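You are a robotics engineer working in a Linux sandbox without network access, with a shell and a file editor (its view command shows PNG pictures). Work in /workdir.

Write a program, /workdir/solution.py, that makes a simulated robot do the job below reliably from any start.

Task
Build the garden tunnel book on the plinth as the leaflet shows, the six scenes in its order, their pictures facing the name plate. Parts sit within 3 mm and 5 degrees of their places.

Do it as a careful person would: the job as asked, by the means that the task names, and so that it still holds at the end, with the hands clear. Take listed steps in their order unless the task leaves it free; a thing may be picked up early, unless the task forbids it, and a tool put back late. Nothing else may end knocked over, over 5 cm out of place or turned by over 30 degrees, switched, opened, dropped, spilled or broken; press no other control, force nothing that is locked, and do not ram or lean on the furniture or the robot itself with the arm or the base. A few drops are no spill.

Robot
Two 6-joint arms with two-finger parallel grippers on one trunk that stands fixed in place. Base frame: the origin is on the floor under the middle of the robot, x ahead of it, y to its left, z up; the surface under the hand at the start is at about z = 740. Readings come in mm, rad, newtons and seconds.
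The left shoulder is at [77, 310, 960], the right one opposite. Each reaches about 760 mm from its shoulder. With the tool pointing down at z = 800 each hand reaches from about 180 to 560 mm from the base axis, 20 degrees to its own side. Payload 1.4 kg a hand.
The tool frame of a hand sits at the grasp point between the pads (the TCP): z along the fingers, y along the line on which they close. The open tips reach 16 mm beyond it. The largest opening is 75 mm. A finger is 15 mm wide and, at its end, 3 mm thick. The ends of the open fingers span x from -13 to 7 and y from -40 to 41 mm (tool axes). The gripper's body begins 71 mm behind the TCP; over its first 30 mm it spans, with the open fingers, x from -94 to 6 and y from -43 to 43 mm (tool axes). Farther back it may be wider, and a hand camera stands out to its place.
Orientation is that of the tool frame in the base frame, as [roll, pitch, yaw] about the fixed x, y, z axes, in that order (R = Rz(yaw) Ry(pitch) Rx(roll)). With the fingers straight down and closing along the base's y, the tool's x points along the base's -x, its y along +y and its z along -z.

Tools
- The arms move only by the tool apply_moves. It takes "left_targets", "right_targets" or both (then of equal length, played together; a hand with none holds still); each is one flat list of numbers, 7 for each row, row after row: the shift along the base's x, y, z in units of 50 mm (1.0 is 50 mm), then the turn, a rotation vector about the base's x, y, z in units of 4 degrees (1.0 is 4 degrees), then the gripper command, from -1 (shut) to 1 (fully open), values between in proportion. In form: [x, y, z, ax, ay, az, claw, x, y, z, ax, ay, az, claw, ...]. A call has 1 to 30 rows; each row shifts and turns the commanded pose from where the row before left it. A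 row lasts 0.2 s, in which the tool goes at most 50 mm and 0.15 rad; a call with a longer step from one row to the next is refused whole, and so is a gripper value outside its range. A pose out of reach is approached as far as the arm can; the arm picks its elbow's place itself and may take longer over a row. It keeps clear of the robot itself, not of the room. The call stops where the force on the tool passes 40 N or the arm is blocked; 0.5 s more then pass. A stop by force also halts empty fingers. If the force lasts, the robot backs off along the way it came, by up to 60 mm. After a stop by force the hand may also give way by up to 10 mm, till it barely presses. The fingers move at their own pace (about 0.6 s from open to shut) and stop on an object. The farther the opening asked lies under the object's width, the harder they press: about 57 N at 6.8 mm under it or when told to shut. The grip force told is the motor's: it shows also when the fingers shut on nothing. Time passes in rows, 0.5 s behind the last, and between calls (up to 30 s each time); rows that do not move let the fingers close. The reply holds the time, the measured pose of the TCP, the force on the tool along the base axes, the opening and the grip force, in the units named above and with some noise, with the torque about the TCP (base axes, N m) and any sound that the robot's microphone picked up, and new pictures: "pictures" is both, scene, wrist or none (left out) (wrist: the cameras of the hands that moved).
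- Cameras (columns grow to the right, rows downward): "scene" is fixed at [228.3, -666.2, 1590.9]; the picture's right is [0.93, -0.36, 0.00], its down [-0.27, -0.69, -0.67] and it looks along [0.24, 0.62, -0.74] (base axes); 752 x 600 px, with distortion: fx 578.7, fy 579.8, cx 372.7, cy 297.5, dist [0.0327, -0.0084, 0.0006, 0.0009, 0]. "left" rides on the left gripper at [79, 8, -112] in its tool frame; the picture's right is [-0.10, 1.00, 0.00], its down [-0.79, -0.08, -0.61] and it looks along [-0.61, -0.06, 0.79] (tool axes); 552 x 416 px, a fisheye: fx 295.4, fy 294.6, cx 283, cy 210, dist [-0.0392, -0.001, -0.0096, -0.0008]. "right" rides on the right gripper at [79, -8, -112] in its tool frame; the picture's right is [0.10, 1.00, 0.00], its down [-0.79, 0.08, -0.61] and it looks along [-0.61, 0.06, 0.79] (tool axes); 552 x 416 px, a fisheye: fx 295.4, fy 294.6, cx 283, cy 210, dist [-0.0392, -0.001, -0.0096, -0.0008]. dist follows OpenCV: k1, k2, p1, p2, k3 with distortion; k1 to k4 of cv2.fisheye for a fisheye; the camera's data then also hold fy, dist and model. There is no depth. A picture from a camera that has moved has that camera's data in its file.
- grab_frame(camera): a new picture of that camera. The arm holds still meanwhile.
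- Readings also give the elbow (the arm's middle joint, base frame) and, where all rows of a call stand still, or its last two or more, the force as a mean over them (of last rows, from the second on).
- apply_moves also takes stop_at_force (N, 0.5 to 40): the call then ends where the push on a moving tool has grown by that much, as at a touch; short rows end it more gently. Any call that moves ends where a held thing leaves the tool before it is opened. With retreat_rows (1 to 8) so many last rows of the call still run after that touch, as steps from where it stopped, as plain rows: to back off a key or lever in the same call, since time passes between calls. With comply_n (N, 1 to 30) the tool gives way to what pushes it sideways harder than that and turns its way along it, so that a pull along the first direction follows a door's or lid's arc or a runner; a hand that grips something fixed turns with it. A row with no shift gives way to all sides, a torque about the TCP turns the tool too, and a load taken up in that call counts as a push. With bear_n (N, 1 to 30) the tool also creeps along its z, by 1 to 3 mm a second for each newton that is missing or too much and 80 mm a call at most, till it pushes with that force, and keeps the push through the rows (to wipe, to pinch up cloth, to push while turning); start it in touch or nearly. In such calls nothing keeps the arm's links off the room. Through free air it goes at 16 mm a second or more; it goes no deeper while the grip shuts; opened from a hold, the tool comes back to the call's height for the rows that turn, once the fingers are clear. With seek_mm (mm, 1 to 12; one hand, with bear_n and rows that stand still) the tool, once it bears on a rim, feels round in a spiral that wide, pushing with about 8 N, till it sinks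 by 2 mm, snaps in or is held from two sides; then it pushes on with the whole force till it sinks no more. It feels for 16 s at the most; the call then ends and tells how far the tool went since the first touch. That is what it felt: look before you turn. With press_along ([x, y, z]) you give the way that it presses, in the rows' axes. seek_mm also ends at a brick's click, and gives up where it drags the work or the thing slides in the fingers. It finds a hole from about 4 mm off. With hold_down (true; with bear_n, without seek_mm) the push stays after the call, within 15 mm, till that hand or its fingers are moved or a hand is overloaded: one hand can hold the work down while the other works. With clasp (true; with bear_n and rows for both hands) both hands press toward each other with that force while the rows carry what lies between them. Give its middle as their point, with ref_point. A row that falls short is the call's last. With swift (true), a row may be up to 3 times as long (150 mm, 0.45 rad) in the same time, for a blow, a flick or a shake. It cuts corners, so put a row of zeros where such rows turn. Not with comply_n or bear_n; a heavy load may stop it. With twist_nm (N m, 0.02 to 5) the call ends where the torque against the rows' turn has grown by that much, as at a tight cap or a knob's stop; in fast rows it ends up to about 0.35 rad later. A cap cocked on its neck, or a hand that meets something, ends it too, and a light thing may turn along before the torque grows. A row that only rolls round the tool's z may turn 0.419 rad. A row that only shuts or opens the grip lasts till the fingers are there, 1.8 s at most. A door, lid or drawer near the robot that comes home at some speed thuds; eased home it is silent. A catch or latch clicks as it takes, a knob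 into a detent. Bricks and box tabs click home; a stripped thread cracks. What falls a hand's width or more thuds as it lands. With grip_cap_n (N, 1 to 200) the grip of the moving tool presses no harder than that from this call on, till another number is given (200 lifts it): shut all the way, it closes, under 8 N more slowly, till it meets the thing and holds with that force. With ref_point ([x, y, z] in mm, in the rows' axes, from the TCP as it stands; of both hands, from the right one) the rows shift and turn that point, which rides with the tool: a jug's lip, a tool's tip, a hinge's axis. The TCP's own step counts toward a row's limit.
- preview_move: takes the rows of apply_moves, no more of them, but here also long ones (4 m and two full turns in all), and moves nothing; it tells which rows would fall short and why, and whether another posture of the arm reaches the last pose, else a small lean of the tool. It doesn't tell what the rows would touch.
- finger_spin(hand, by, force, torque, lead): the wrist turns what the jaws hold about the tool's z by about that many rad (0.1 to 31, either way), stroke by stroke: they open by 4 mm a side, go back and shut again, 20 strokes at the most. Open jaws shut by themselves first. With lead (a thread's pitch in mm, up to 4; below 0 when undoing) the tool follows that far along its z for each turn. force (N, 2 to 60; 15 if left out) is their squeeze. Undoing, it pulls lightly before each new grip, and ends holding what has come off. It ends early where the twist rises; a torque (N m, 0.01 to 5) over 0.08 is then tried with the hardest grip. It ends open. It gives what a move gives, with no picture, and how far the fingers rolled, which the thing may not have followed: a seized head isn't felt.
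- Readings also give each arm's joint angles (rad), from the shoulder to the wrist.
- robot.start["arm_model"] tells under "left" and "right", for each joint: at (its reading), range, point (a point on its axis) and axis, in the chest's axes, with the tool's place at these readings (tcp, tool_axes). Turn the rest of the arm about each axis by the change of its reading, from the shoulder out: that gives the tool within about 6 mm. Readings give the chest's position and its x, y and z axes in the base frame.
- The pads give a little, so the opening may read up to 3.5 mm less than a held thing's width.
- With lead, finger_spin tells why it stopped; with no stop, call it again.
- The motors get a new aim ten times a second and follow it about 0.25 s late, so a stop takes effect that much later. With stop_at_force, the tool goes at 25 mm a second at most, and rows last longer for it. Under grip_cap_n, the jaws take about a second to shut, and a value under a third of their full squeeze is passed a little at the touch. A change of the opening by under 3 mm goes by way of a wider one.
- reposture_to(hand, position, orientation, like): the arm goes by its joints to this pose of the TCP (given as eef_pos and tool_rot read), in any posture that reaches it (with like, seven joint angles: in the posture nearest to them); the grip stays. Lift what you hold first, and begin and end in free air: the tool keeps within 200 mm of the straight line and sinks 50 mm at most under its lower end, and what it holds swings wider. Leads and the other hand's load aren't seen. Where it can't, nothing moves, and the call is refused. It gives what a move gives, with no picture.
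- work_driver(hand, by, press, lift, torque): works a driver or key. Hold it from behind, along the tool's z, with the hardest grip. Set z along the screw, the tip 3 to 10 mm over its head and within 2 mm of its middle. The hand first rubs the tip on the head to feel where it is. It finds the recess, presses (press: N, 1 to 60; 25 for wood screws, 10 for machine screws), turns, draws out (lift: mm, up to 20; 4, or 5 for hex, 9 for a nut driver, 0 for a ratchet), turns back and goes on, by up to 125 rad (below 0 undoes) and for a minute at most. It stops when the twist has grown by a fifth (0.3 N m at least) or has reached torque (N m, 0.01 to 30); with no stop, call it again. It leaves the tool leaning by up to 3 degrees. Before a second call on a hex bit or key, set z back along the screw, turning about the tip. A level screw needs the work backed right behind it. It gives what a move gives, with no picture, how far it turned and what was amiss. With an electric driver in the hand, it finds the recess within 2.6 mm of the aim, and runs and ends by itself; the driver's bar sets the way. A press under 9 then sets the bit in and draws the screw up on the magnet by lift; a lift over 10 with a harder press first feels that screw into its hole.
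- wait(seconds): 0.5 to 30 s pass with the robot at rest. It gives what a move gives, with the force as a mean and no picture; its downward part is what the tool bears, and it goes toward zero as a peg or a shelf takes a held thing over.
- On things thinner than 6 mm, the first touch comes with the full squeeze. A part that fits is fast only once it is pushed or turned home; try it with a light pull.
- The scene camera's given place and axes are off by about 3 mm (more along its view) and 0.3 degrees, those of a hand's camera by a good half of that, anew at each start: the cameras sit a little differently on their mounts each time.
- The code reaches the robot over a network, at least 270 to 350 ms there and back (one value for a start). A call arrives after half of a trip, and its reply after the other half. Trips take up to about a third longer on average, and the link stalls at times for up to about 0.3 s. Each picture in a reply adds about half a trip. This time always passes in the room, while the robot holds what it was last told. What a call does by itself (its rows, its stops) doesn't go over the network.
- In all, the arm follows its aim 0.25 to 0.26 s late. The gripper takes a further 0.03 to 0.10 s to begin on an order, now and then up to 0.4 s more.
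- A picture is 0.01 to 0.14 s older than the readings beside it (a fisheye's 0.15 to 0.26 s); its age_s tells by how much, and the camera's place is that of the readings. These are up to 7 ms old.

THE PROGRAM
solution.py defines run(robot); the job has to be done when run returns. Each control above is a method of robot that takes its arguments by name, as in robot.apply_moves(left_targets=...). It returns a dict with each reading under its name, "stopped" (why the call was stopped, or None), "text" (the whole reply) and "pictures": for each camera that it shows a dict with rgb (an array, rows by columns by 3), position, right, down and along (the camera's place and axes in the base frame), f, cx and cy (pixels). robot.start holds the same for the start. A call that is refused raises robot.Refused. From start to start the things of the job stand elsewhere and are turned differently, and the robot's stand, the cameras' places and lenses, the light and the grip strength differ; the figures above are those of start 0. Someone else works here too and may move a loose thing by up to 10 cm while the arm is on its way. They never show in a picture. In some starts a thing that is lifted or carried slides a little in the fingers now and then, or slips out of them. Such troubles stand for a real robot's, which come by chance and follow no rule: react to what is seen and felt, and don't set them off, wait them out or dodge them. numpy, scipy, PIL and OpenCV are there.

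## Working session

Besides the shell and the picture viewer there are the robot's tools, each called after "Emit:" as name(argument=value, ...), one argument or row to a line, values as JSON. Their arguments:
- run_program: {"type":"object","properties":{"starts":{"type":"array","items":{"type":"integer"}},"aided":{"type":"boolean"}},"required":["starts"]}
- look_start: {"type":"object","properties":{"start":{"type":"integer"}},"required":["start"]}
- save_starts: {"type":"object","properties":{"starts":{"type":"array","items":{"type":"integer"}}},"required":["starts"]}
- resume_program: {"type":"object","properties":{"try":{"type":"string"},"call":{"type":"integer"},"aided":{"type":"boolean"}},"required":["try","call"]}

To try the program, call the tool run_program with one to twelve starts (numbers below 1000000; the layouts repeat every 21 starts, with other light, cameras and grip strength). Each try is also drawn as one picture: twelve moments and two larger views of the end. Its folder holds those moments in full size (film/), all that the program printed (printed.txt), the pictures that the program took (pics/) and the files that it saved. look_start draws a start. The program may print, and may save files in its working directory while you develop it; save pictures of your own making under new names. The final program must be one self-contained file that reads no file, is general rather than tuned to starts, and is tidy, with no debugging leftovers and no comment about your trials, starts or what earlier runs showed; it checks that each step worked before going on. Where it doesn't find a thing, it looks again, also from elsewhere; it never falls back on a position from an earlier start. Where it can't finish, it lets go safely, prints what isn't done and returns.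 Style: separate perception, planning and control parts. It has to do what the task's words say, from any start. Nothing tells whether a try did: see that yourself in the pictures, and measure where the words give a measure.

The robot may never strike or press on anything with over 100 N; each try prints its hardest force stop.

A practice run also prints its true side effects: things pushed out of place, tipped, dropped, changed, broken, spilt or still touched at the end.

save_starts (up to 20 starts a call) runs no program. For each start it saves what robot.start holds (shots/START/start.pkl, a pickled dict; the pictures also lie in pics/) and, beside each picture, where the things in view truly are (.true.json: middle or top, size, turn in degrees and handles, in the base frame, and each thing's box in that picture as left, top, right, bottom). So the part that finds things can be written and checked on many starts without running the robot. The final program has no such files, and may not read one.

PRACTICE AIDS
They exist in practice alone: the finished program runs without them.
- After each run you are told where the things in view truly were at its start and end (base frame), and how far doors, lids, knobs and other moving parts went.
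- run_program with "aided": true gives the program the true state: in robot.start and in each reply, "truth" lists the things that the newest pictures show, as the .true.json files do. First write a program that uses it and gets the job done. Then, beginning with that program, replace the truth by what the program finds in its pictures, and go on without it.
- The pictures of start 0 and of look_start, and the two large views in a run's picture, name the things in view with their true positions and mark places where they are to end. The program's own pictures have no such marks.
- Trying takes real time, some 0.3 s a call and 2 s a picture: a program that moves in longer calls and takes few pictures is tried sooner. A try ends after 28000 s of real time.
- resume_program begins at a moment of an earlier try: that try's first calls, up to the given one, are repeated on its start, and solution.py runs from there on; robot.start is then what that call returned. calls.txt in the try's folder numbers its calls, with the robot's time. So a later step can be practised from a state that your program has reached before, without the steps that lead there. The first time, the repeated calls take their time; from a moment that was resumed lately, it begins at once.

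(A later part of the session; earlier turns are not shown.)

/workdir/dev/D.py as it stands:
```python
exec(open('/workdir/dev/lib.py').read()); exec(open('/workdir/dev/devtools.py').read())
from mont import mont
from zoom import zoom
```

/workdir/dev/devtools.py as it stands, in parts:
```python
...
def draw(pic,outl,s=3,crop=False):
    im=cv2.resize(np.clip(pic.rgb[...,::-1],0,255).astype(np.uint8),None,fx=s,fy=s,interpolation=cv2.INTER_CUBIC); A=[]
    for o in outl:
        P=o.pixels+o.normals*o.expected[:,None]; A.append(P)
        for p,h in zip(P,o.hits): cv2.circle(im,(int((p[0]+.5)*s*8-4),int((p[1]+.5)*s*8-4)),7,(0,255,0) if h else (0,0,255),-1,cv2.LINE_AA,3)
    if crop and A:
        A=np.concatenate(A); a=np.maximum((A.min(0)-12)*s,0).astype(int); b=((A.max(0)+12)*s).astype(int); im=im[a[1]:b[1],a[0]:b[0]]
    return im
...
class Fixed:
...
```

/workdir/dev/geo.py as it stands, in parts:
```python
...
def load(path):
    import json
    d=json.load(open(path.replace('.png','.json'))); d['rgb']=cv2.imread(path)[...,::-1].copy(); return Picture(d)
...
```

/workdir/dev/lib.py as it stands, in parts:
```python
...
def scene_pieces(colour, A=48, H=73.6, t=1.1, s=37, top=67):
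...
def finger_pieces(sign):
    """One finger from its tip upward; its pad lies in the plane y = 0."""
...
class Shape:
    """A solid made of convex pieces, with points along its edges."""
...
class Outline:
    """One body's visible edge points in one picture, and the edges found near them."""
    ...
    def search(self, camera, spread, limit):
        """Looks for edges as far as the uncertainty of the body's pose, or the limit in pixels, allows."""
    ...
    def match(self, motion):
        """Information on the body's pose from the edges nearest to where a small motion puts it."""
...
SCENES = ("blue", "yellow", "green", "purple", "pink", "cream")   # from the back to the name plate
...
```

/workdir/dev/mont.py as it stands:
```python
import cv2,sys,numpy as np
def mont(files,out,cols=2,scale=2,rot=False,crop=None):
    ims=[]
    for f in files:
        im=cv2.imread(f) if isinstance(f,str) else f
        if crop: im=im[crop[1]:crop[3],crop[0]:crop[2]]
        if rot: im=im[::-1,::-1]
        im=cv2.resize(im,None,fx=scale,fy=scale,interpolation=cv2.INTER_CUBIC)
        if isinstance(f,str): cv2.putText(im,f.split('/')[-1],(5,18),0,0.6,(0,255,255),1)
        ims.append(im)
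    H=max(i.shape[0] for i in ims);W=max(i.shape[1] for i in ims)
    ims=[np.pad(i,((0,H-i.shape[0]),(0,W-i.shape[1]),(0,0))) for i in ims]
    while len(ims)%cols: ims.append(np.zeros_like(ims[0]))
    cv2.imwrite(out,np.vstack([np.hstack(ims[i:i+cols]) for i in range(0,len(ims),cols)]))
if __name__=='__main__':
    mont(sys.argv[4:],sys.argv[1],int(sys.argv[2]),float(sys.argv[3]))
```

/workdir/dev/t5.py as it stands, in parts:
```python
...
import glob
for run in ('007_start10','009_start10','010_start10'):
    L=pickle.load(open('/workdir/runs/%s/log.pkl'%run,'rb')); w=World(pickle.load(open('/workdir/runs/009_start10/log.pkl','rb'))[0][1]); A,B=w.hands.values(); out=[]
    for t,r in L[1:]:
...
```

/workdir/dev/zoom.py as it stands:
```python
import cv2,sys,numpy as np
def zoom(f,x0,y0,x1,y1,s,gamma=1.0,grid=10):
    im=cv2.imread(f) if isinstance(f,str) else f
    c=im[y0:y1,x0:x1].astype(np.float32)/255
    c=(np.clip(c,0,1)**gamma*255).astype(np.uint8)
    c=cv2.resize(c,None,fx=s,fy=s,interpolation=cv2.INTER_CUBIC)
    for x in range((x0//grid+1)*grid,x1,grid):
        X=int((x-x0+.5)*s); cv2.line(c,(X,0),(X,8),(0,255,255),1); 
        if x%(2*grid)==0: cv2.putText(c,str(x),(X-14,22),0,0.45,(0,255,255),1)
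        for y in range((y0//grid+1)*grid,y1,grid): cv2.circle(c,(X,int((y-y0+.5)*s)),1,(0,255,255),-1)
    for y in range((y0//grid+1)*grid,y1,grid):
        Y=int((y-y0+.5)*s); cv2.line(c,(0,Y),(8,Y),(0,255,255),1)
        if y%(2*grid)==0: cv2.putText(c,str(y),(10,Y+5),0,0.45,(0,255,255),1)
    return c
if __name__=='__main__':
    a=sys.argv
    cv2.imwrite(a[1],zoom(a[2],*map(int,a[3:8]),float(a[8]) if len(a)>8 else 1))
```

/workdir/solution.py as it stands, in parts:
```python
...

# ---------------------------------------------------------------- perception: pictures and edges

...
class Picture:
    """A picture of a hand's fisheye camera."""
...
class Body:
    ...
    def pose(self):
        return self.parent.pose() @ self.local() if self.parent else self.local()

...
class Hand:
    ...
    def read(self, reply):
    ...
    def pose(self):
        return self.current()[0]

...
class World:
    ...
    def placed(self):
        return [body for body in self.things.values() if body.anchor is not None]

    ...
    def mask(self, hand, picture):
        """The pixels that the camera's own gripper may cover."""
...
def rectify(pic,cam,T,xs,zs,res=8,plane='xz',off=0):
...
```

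Emit:
resume_program(
  try="010_start10",
  call=168,
  aided=true,
)

```text
start 10: the program ran to its end; ended at 477 s after 151 calls; force stops 0; side effects: none; picture: runs/011_start10/film.png
truly, at the start (base frame, mm): weighted plinth middle [428.0, 11.0, 753.0], turned -93.0 degrees; grooved wall middle [535.0, 380.0, 799.0], turned -89.0 degrees; grooved wall middle [536.0, 325.0, 799.0], turned -89.0 degrees; blue sky scene middle [606.0, 210.0, 786.0], turned -89.0 degrees; yellow cottage scene middle [518.0, 209.0, 786.0], turned -89.0 degrees; green fence scene middle [474.0, 208.0, 786.0], turned -89.0 degrees; purple vine scene middle [484.0, -198.0, 786.0], turned -90.0 degrees; pink blossom scene middle [562.0, 209.0, 786.0], turned -89.0 degrees; cream arch scene middle [550.0, -198.0, 786.0], turned -90.0 degrees; pergola roof middle [393.0, -217.0, 756.0], turned -84.0 degrees; gold crest middle [596.0, -328.0, 772.0], turned -90.0 degrees; board for walls and scenes middle [537.0, 279.0, 751.0], turned -89.0 degrees; board for roof and scenes middle [530.0, -270.0, 750.0], turned -90.0 degrees
truly, at the end (base frame, mm): weighted plinth middle [335.0, 21.0, 753.0], turned -54.0 degrees; grooved wall middle [364.0, -19.0, 802.0], turned 126.0 degrees; grooved wall middle [306.0, 61.0, 802.0], turned -54.0 degrees; blue sky scene middle [367.0, 45.0, 803.0], turned -54.0 degrees; yellow cottage scene middle [355.0, 35.0, 803.0], turned -54.0 degrees; green fence scene middle [342.0, 25.0, 803.0], turned -54.0 degrees; purple vine scene middle [329.0, 16.0, 803.0], turned -55.0 degrees; pink blossom scene middle [316.0, 6.0, 803.0], turned -54.0 degrees; cream arch scene middle [303.0, -2.0, 803.0], turned -54.0 degrees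; pergola roof middle [334.0, 21.0, 853.0], turned -54.0 degrees; gold crest middle [334.0, 22.0, 871.0], turned -54.0 degrees; board for walls and scenes middle [538.0, 279.0, 751.0], turned -89.0 degrees; board for roof and scenes middle [530.0, -270.0, 750.0], turned -90.0 degrees
  774.19] F [-0.5, -0.1, -1.9] T [0.01, 0.01, -0.01] op 23.5 gf 26.4 stop None []
 lifted pos [ 388.83 -215.29  786.5 ] F [0.2, -0.3, -2.1] T [0.01, 0.0, -0.02] op 23.5 gf 27.0 stop None [] roof 621/0.84 [-1.14  0.06  1.24 -0.05  0.24  0.07]
  over [ 1.67  1.24 13.91  0.12 -0.2   0.53] roof 485/0.84 roof 618/0.91 plinth 141/0.89 F [0.9, 0.4, 0.7] inhand [-1.17  0.03  1.24  0.02  0.16  0.09]
  z6 [ 0.86 -0.5   3.48 -0.11 -0.18 -0.32] roof 538/0.76 roof 614/0.89 plinth 149/0.93 F [2.4, 2.4, -0.1] inhand [-1.13  0.04  1.25  0.01  0.18  0.09]
  z2.5 [ 0.26  0.38  3.45  0.05 -0.15 -0.39] roof 540/0.76 roof 614/0.88 plinth 126/0.97 F [-1.5, -1.1, -0.8] inhand [-1.12  0.05  1.25  0.01  0.2   0.09]
  in [-0.7   0.13 -6.4   0.18  0.35  0.1 ] roof 529/0.73 roof 587/0.87 plinth 161/1.00 F [-0.8, -0.9, 0.2] inhand [-1.15  0.05  1.26  0.01  0.16  0.07]
  down [-0.64 -0.38 -8.77  0.07  0.34  0.07] roof 536/0.75 roof 566/0.86 plinth 176/0.99 F [0.2, -0.1, 0.2] inhand [-1.09  0.05  1.31  0.    0.21  0.06]
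 seated [-0.18 -0.39  0.16 -0.1   0.02 -0.11] roof 624/0.76
checkpoint roof call 289
crest right 180 10 -5 3.5 0.4s
 above crest 73/0.55 right  63/0.94 right  55/0.98
 at [-0.2  -0.29  2.95 -0.24 -0.16 -0.1 ] crest 60/0.20 right  63/0.81 right  56/0.93
 shut pos [ 593.81 -330.49  792.16] F [-2.0, 0.0, -0.1] T [0.03, -0.01, -0.04] op 3.8 gf 9.0 stop None []
 pull pos [ 594.06 -329.3   799.4 ] F [2.1, 0.2, -1.5] T [-0.01, -0.02, -0.01] op 3.8 gf 9.2 stop None []
 lifted pos [ 592.9  -329.65  813.06] F [1.2, -0.4, -0.2] T [0.0, -0.04, 0.0] op 3.4 gf 29.9 stop None [] crest 46/0.21 [-0.16 -0.    2.07 -0.   -0.13  0.  ]
  over [ 1.22  0.79 11.25  0.45  0.06 -0.19] crest 66/0.58 crest 52/0.54 roof 715/0.82 F [1.1, 0.6, 0.7] inhand [ 0.77 -0.02  0.99  0.09 -0.07 -0.01]
  z6 [ 0.95  1.    6.38  0.28  0.02 -0.14] crest 66/0.51 crest 49/0.41 roof 699/0.83 F [0.6, 1.2, -0.5] inhand [ 0.59 -0.03  0.99  0.06  0.08 -0.01]
  z2.5 [ 0.05  0.42  3.03  0.23 -0.3  -0.07] crest 65/0.44 crest 49/0.39 roof 709/0.82 F [-2.3, -2.7, -1.5] inhand [ 0.45 -0.03  0.87  0.13 -0.22 -0.03]
  in [ -0.1   -0.19 -10.19  -0.14  -0.05  -0.07] crest 45/0.49 crest 27/0.59 roof 675/0.83 F [-3.0, -2.4, -0.6] inhand [ 0.63 -0.04  0.75  0.13 -0.16 -0.02]
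  down [ -0.09   0.42 -12.23  -0.01  -0.04  -0.17] crest 41/0.59 crest 43/0.50 roof 685/0.82 F [-1.4, -2.5, -0.3] inhand [ 0.79  0.03  0.65  0.22 -0.14 -0.13]
 seated [0. 0. 0. 0. 0. 0.] crest 61/0.29
checkpoint crest call 319
calls 319 robot time 476.1 real 433
```

```bash
cd /workdir; cat runs/011_start10/printed.txt | head -38 | cut -c1-190;  ls runs/011_start10/pics/*.png | xargs -n1 basename | tr '\n' ' '
```

```text
purple right 180 10 0 0.5 0.4s
 above purple 180/0.65 right  66/1.00 right  56/0.89
 at [-0.74  0.24 -1.22 -0.16 -0.21  0.07] purple 201/0.54 right  66/0.92 right  56/0.93
 shut pos [ 482.04 -200.18  822.95] F [0.5, 0.3, -0.4] T [0.01, -0.02, 0.02] op 1.3 gf 32.7 stop None []
 pull pos [ 481.22 -200.02  830.41] F [0.3, 0.3, -2.6] T [0.03, -0.04, -0.06] op 1.3 gf 32.5 stop None []
 lifted pos [ 480.78 -200.46  840.89] F [0.3, -0.4, -1.8] T [0.02, -0.03, -0.05] op 1.3 gf 32.7 stop None [] purple 137/0.67 [ 0.35 -0.05  1.23  0.75  0.15  0.15]
  over [ 2.    2.01 17.42  0.08 -0.5   0.04] purple 209/0.70 purple 136/0.67 plinth 190/0.95 F [0.7, 0.8, 0.6] inhand [ 0.62  0.02  1.19  0.88 -0.09  0.16]
  z6 [ 2.13 -0.3   3.96  0.   -0.67  0.03] purple 180/0.66 purple 128/0.67 plinth 196/0.93 F [-0.2, 0.4, -0.1] inhand [ 0.69  0.01  1.15  0.86 -0.07  0.19]
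  z2.5 [-1.52 -0.54  1.87  0.02  0.51 -0.01] purple 187/0.63 purple 134/0.64 plinth 162/0.97 F [2.4, 2.6, 0.4] inhand [ 0.66  0.02  1.2   0.86 -0.06  0.18]
  in [-1.93  0.18 -9.99  0.08  0.63 -0.03] purple 186/0.52 purple 127/0.59 plinth 155/0.78 F [-0.2, 0.3, 1.3] inhand [0.58 0.05 1.64 0.86 0.04 0.19]
  down [ -0.15   0.2  -74.99   0.16   0.17  -0.08] purple 76/0.42 purple 66/0.42 plinth 208/0.93 F [0.7, -0.7, 0.7] inhand [0.6  0.03 1.7  0.77 0.03 0.2 ]
 seated [ 0.19 -0.11  0.06  0.35  0.11 -0.06] purple 102/0.53
checkpoint purple call 198
pink left 0 10 2 1.9 0.3s
 above pink 130/0.31 left f 57/0.98 left f 67/1.00
 at [-0.34  0.53  1.3  -0.37 -0.39  0.14] pink 176/0.44 left f 57/0.95 left f 67/1.00
 shut pos [563.52 211.48 826.02] F [-6.6, 0.9, -0.9] T [-0.02, 0.01, -0.02] op 1.8 gf 7.9 stop None []
 pull pos [565.87 211.02 836.36] F [-6.3, 1.2, -0.6] T [-0.02, 0.0, -0.02] op 1.8 gf 8.5 stop None []
 lifted pos [563.49 211.62 844.45] F [5.2, -0.8, 0.5] T [-0.01, 0.04, 0.01] op 1.3 gf 29.4 stop None [] pink 121/0.85 [ 0.52 -0.19 -1.   -0.44  0.05 -0.13]
  over [-0.13  1.36 17.85  0.25  0.32 -0.5 ] pink 232/0.79 pink 129/0.64 plinth 92/0.76 F [3.1, -4.0, 1.0] inhand [-0.17 -0.06  1.8  -0.2   0.24 -0.25]
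  z6 [-0.39  0.67  5.45  0.25  0.1   0.13] pink 223/0.62 pink 126/0.53 plinth 93/0.77 F [2.4, -2.1, 1.0] inhand [-0.22 -0.07  1.83 -0.19  0.21 -0.3 ]
  z2.5 [ 0.24 -0.17  3.38  0.04 -0.15  0.15] pink 210/0.72 pink 128/0.49 plinth 94/0.77 F [1.0, -2.3, 0.5] inhand [-0.24 -0.07  1.91 -0.16  0.2  -0.3 ]
  in [  0.    -0.23 -11.49   0.1   -0.25   0.11] pink 201/0.59 pink 113/0.48 plinth 106/0.82 F [-0.6, 0.3, 0.8] inhand [-0.32 -0.05  2.13 -0.12  0.18 -0.31]
  down [  1.    -0.41 -74.46   0.07  -0.13   0.08] pink 171/0.52 pink 63/0.35 plinth 244/0.90 F [0.2, 0.8, 0.3] inhand [-0.23 -0.04  2.23 -0.13  0.36 -0.32]
 seated [ 0.61  0.34  0.38 -0.51  0.3   0.03] pink 192/0.57
checkpoint pink call 229
cream right 180 10 0 0.2 0.2s
 above cream 170/0.87 right  66/1.00 right  56/0.89
 at [-0.42 -2.22 -0.69  0.05 -0.16 -0.02] cream 202/0.61 right  66/0.92 right  56/0.95
 shut pos [ 547.15 -200.17  821.19] F [-2.6, -0.9, 0.1] T [-0.01, 0.0, -0.01] op 1.3 gf 31.0 stop None []
 pull pos [ 546.83 -200.04  827.83] F [0.7, -0.3, -1.2] T [-0.01, -0.03, 0.01] op 1.3 gf 31.0 stop None []
 lifted pos [ 546.36 -200.43  840.02] F [2.8, 0.0, -1.6] T [-0.01, 0.03, -0.04] op 1.3 gf 30.9 stop None [] cream 140/0.50 [-0.23 -0.01  2.87  1.11 -0.49  0.14]
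  over [-0.71 -1.8  15.09 -0.58  0.27  0.02] cream 162/0.67 cream 101/0.94 plinth 89/0.99 F [0.9, 1.2, 0.8] inhand [-0.88 -0.08  3.35  0.38  0.03  0.  ]
  z6 [-0.93 -0.96  5.66 -0.19  0.25 -0.01] cream 158/0.58 cream 98/0.92 plinth 105/0.99 F [1.9, 2.4, 1.0] inhand [-0.94 -0.08  3.46  0.31 -0.11 -0.01]
  z2.5 [-0.41  0.6   4.01  0.06  0.06  0.07] cream 158/0.65 cream 93/0.95 plinth 106/0.99 F [0.9, -1.1, 1.8] inhand [-0.95 -0.12  3.26  0.31 -0.26  0.03]
  in [ -0.33   0.28 -11.67   0.03  -0.04   0.05] cream 139/0.60 cream 90/0.97 plinth 128/0.99 F [-0.4, 0.7, 1.0] inhand [-0.99 -0.13  3.29  0.23 -0.34  0.04]
  down [ -0.53   0.4  -74.74   0.03  -0.01   0.03] cream 76/0.90 cream 42/0.79 plinth 217/0.83 F [0.6, 0.3, 1.2] inhand [-1.04 -0.13  3.33  0.2  -0.3   0.04]
 seated [-0.    0.16  0.12 -0.3   0.01 -0.  ] cream 98/0.85
202_right.png 205_right.png 208_right.png 214_right.png 217_left.png 218_right.png 221_left.png 222_right.png 224_left.png 225_right.png 227_left.png 228_right.png 230_left.png 231_right.png 234_left.png 238_left.png 241_left.png 248_left.png 251_right.png 252_left.png 254_right.png 255_left.png 258_right.png 259_left.png 261_right.png 262_left.png 264_right.png 265_left.png 268_right.png 272_right.png 275_right.png 280_right.png 283_left.png 284_right.png 287_left.png 288_right.png 290_left.png 291_right.png 293_left.png 294_right.png 296_left.png 297_right.png 300_left.png 304_right.png 307_right.png 312_right.png 316_left.png 317_right.png 319_left.png 320_right.png 322_left.png 323_right.png 325_left.png 326_right.png 328_left.png 329_right.png 332_left.png 335_right.png 338_right.png 344_right.png 347_left.png 348_right.png 351_left.png 352_right.png 354_left.png 355_right.png 357_left.png 358_right.png 360_left.png 361_right.png 364_left.png 
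```

View /workdir/runs/011_start10/film.png

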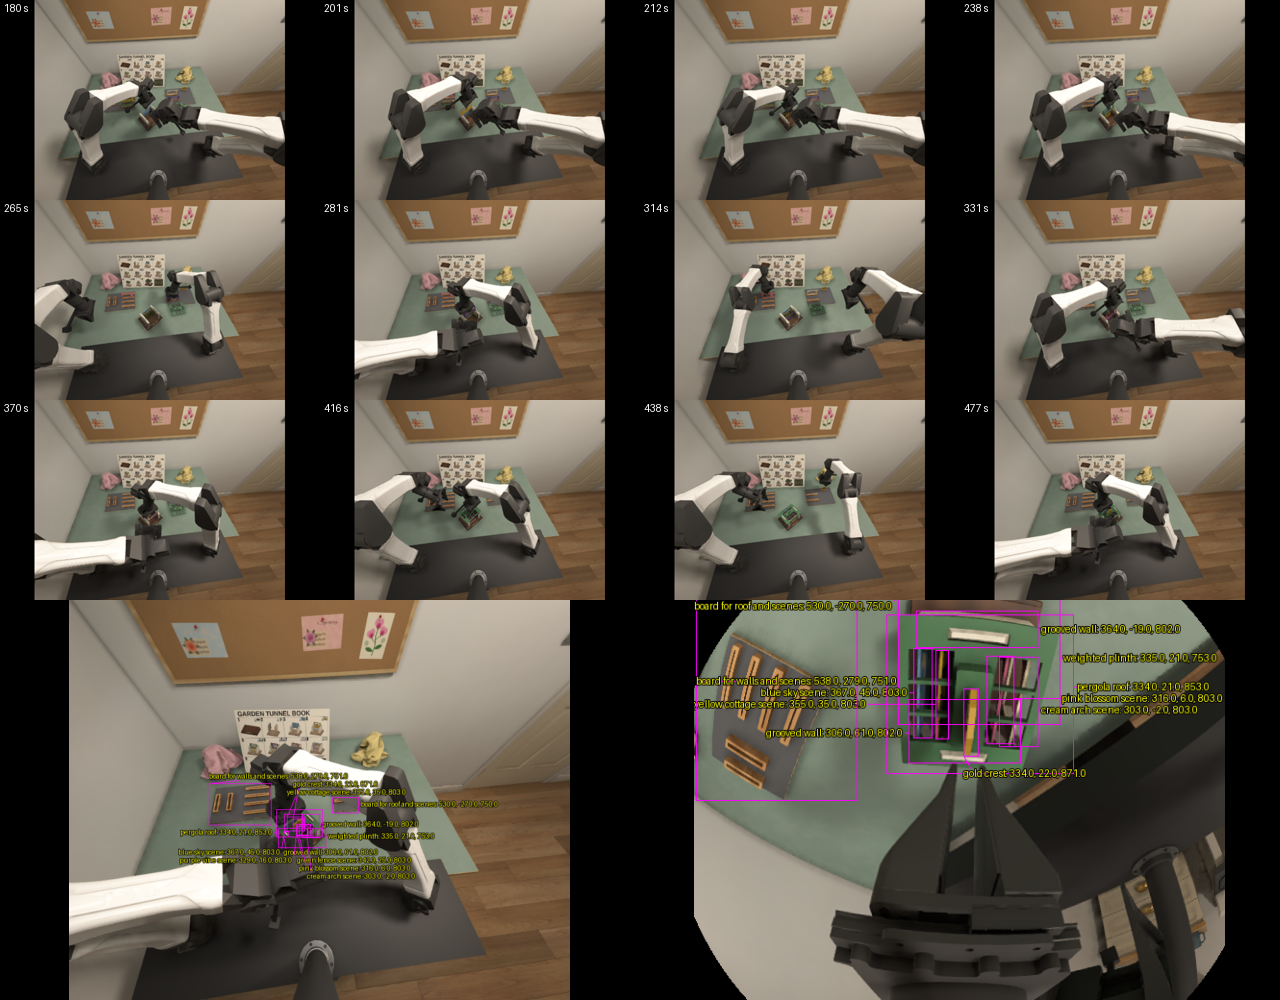

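```bash
cd /workdir; cat > dev/t6.py <<'E'
from D import *
import os,io,contextlib
VV=[]
for run in ('009_start10','010_start10','011_start10'):
    L=pickle.load(open('/workdir/runs/%s/log.pkl'%run,'rb'))
    class Fake:
        Refused=Exception; start=L[0][1]; i=0
        def __getattr__(s,k):
            def f(**kw):
                s.i+=1; assert L[s.i][1]['call']==k; return L[s.i][1]
            return f
    G={}; exec(open('/workdir/runs/%s/solution.py'%run).read(),G); ob=G['World'].observe
    def observe(w,H,pic,bodies):
        o=ob(w,H,pic,bodies)
        VV.append(dict(tag=L[fk.i][0],side=H.side,data=L[fk.i][1]['pictures'][H.side],cam=H.camera.pose(),tool=H.pose(),mask=w.mask(H,pic),poses={b.name:b.pose() for b in w.placed()},held={b.name:b.parent.side for b in w.placed() if hasattr(b.parent,'side')},sc={b.name:(len(v.index),v.score) for b,v in o.items()},
          grip={'%s%d'%(h.side,k):b.pose() for h in w.hands.values() for k,b in enumerate([h]+h.fingers)}))
        return o
    G['World'].observe=observe; fk=Fake(); os.makedirs('/tmp/x',exist_ok=True); os.chdir('/tmp/x')
    try:
        with contextlib.redirect_stdout(io.StringIO()): G['run'](fk)
    except Exception as e: print(run,repr(e))
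    print(len(VV))
pickle.dump(VV,open('/workdir/dev/views10.pkl','wb'))
E
cd dev; time python t6.py; cat > t7.py <<'E'
from D import *
V=pickle.load(open('views10.pkl','rb')); ims=[]
for n,xs,zs,res in (('crest',(-32,32),(-8,56),9),('wall1',(-56,56),(-6,40),9)):
    vs=[v for v in V if v['tag']=='place_'+n and v['held'].get(n)!=v['side']]
    for v in vs[:1]+vs[-1:]: ims.append(rectify(Picture(v['data']),v['cam'],v['poses'][n],xs,zs,res,*(('xz',-2) if n=='crest' else ('yz',4))))
v=[v for v in V if v['tag']=='pick_crest'][0]; ims.append(rectify(Picture(v['data']),v['cam'],v['poses']['crest'],(-32,32),(-8,56),9,'xz',0))
v=[v for v in V if v['tag']=='place_wall1' and v['side']=='left'][0]; ims.append(rectify(Picture(v['data']),v['cam'],v['poses']['wall1'],(-20,20),(-6,40),9,'xz',-50))
mont(ims,'v/a.png',2,1)
E
python t7.py
```

```text
52
010_start10 IndexError('list index out of range')
81
151
real	0m52.516s
user	1m34.810s
sys	0m1.418s
```

View /workdir/dev/v/a.png

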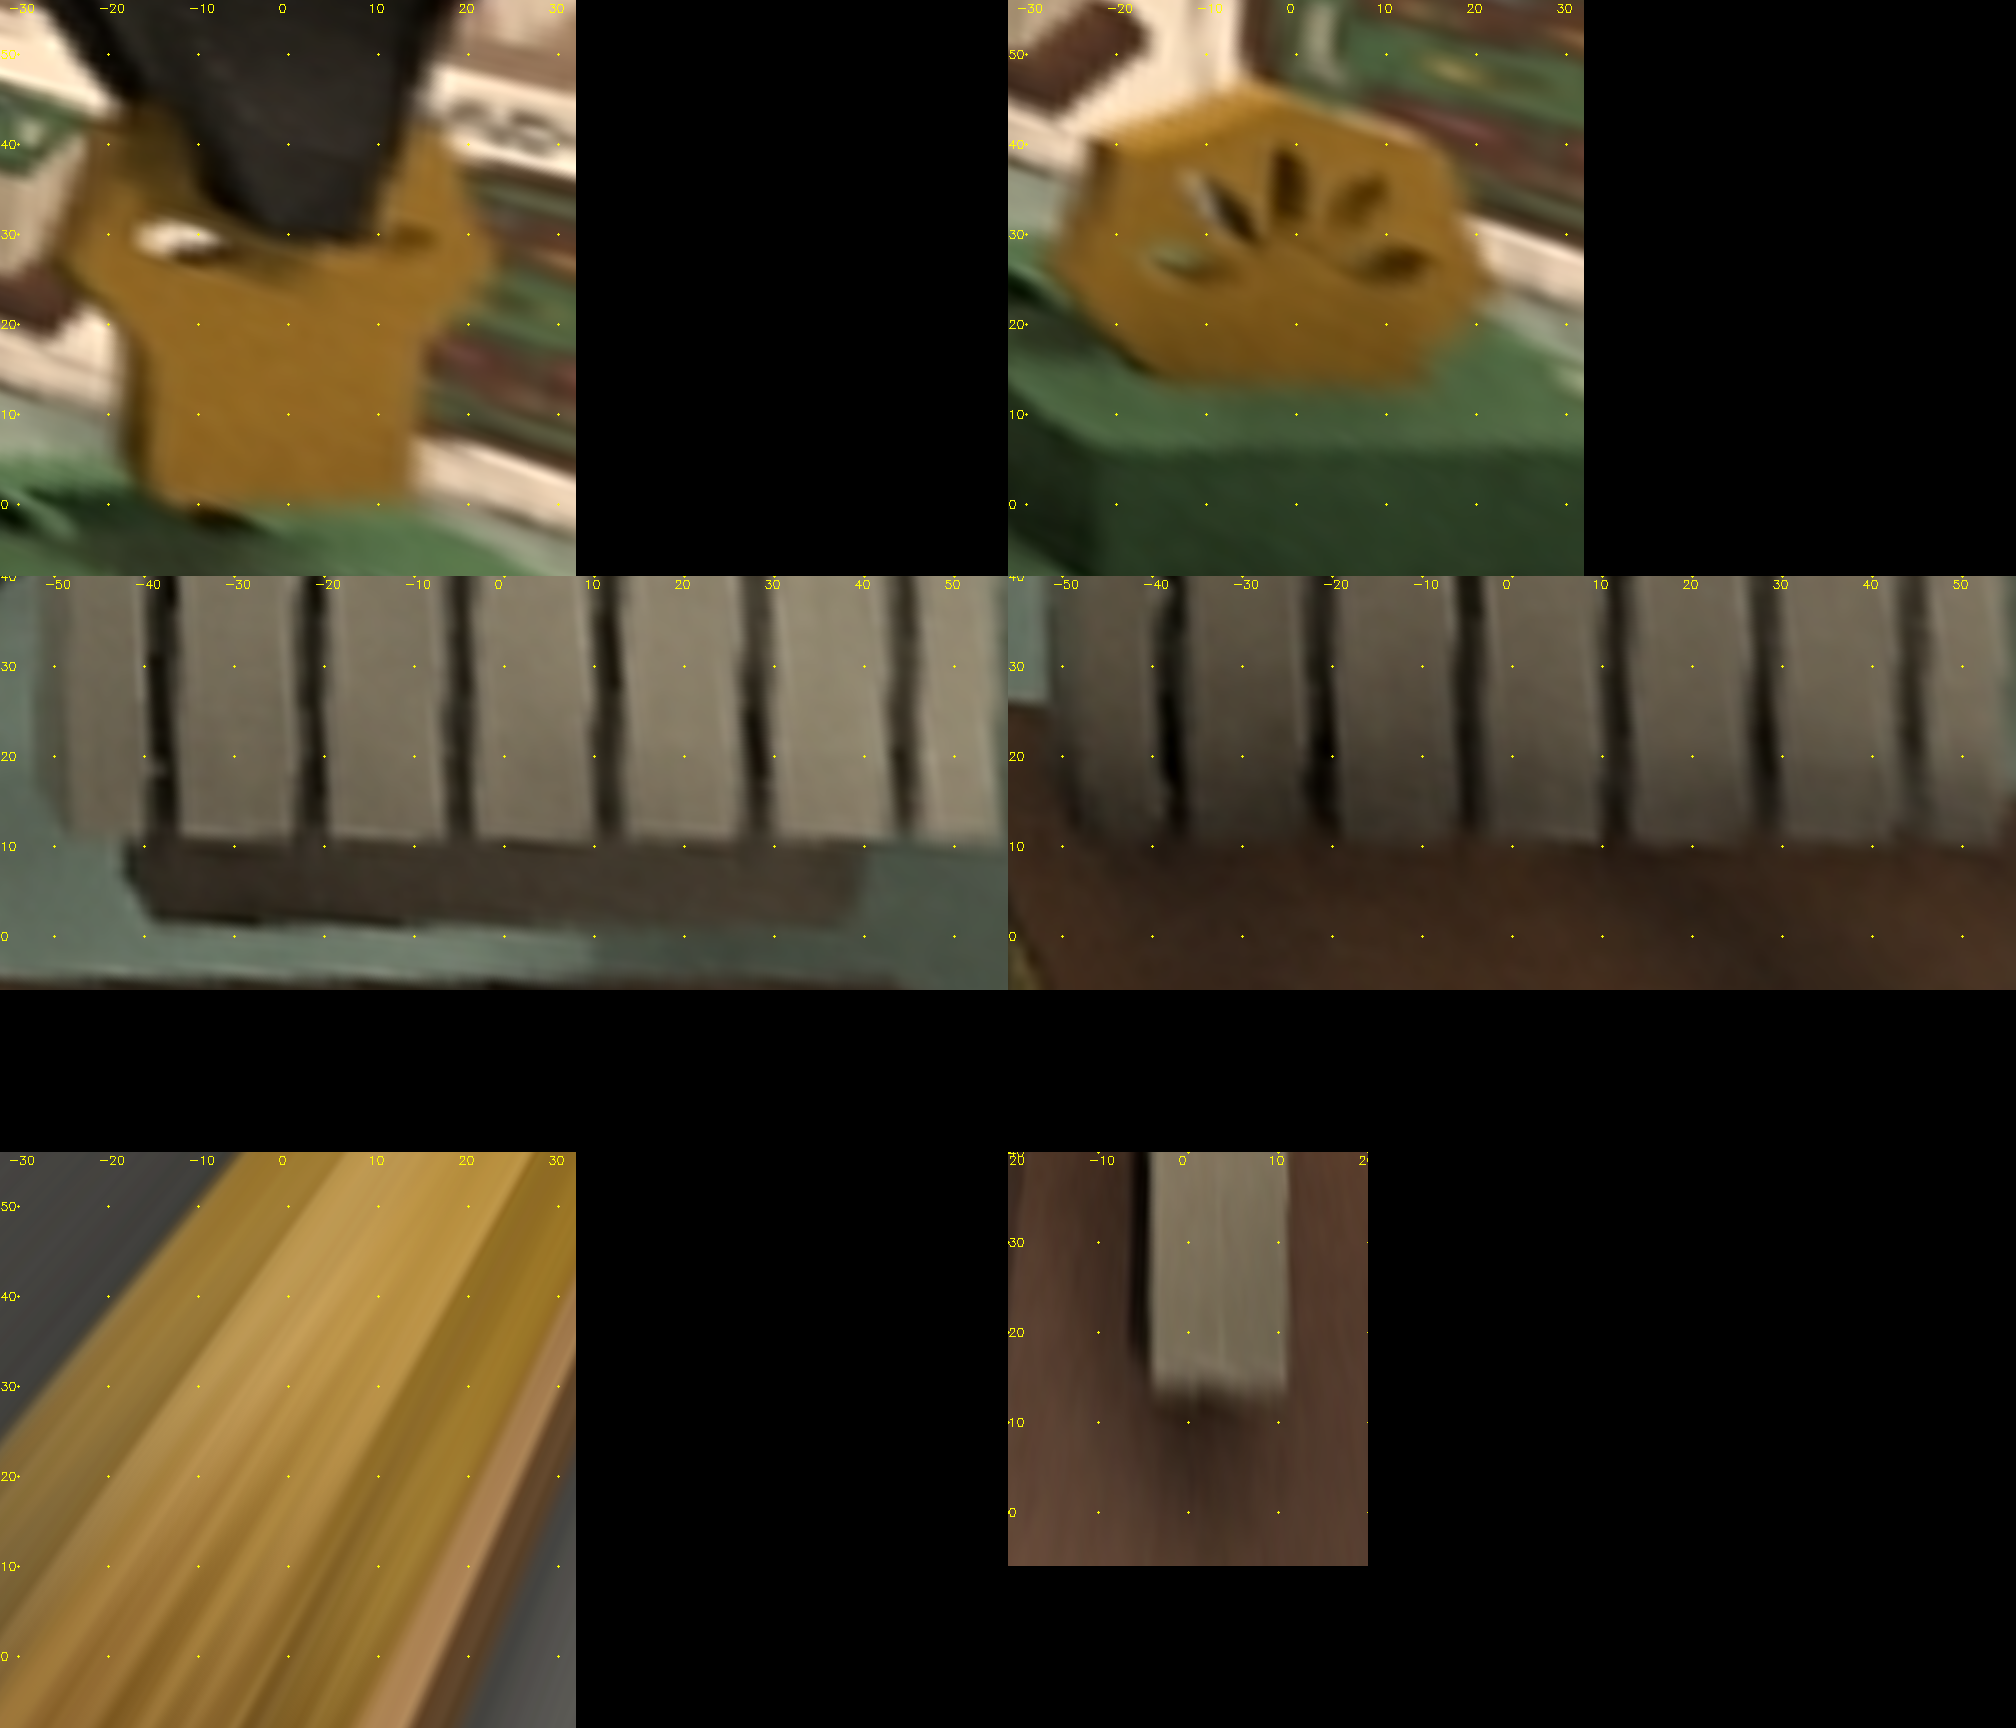

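```bash
cd /workdir/dev; cat >> devtools.py <<'E'
def view_outlines(v,shapes,names,limit=.6):
    pic=Picture(v['data']); S=[(shapes[n],T) for n,T in v['poses'].items()]+[(shapes['grip'+k[-1]],T) for k,T in v['grip'].items()]; out=[]
    for n in names:
        o=Outline(Fixed(shapes[n],v['poses'][n],n),pic,v['cam'],S,v['mask'])
        if len(o.index)>8: o.search(v['cam'],np.eye(6)*100,limit); o.match(np.zeros(6)); out.append(o)
    return pic,out
def all_shapes():
    S={n:Shape(f()) for n,f in dict(plinth=plinth_pieces,lboard=lboard_pieces,rboard=rboard_pieces,roof=roof_pieces,wall1=wall_pieces,wall2=wall_pieces,crest=crest_pieces,grip0=palm_pieces).items()}
    S.update({n:Shape(scene_pieces(n)) for n in SCENES}); S['grip1'],S['grip2']=Shape(finger_pieces(-1)),Shape(finger_pieces(1)); return S
E
cat > t7.py <<'E'
from D import *
V=pickle.load(open('views10.pkl','rb')); S=all_shapes(); ims=[]
for tag,k,names in (('pick_blue',0,['blue','pink','yellow','green']),('pick_pink',0,['pink','lboard']),('place_green',0,['green']),('place_purple',0,['purple']),('place_cream',0,['cream']),('place_pink',0,['pink']),('place_yellow',0,['yellow']),('pick_purple',0,['purple','cream'])):
    v=[v for v in V if v['tag']==tag][k]; pic,o=view_outlines(v,S,names); ims.append(draw(pic,o,3 if len(names)>1 else 5,True)[::-1,::-1]); print(tag,[(x.body.name,round(x.score,2)) for x in o])
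mont(ims,'v/a.png',3,1)
E
python t7.py
```

```text
pick_blue [('blue', np.float64(0.09)), ('pink', np.float64(0.6)), ('yellow', np.float64(0.77)), ('green', np.float64(0.67))]
pick_pink [('pink', np.float64(0.31)), ('lboard', np.float64(0.85))]
place_green [('green', np.float64(0.71))]
place_purple [('purple', np.float64(0.7))]
place_cream [('cream', np.float64(0.66))]
place_pink [('pink', np.float64(0.79))]
place_yellow [('yellow', np.float64(0.82))]
pick_purple [('purple', np.float64(0.57)), ('cream', np.float64(0.85))]
```

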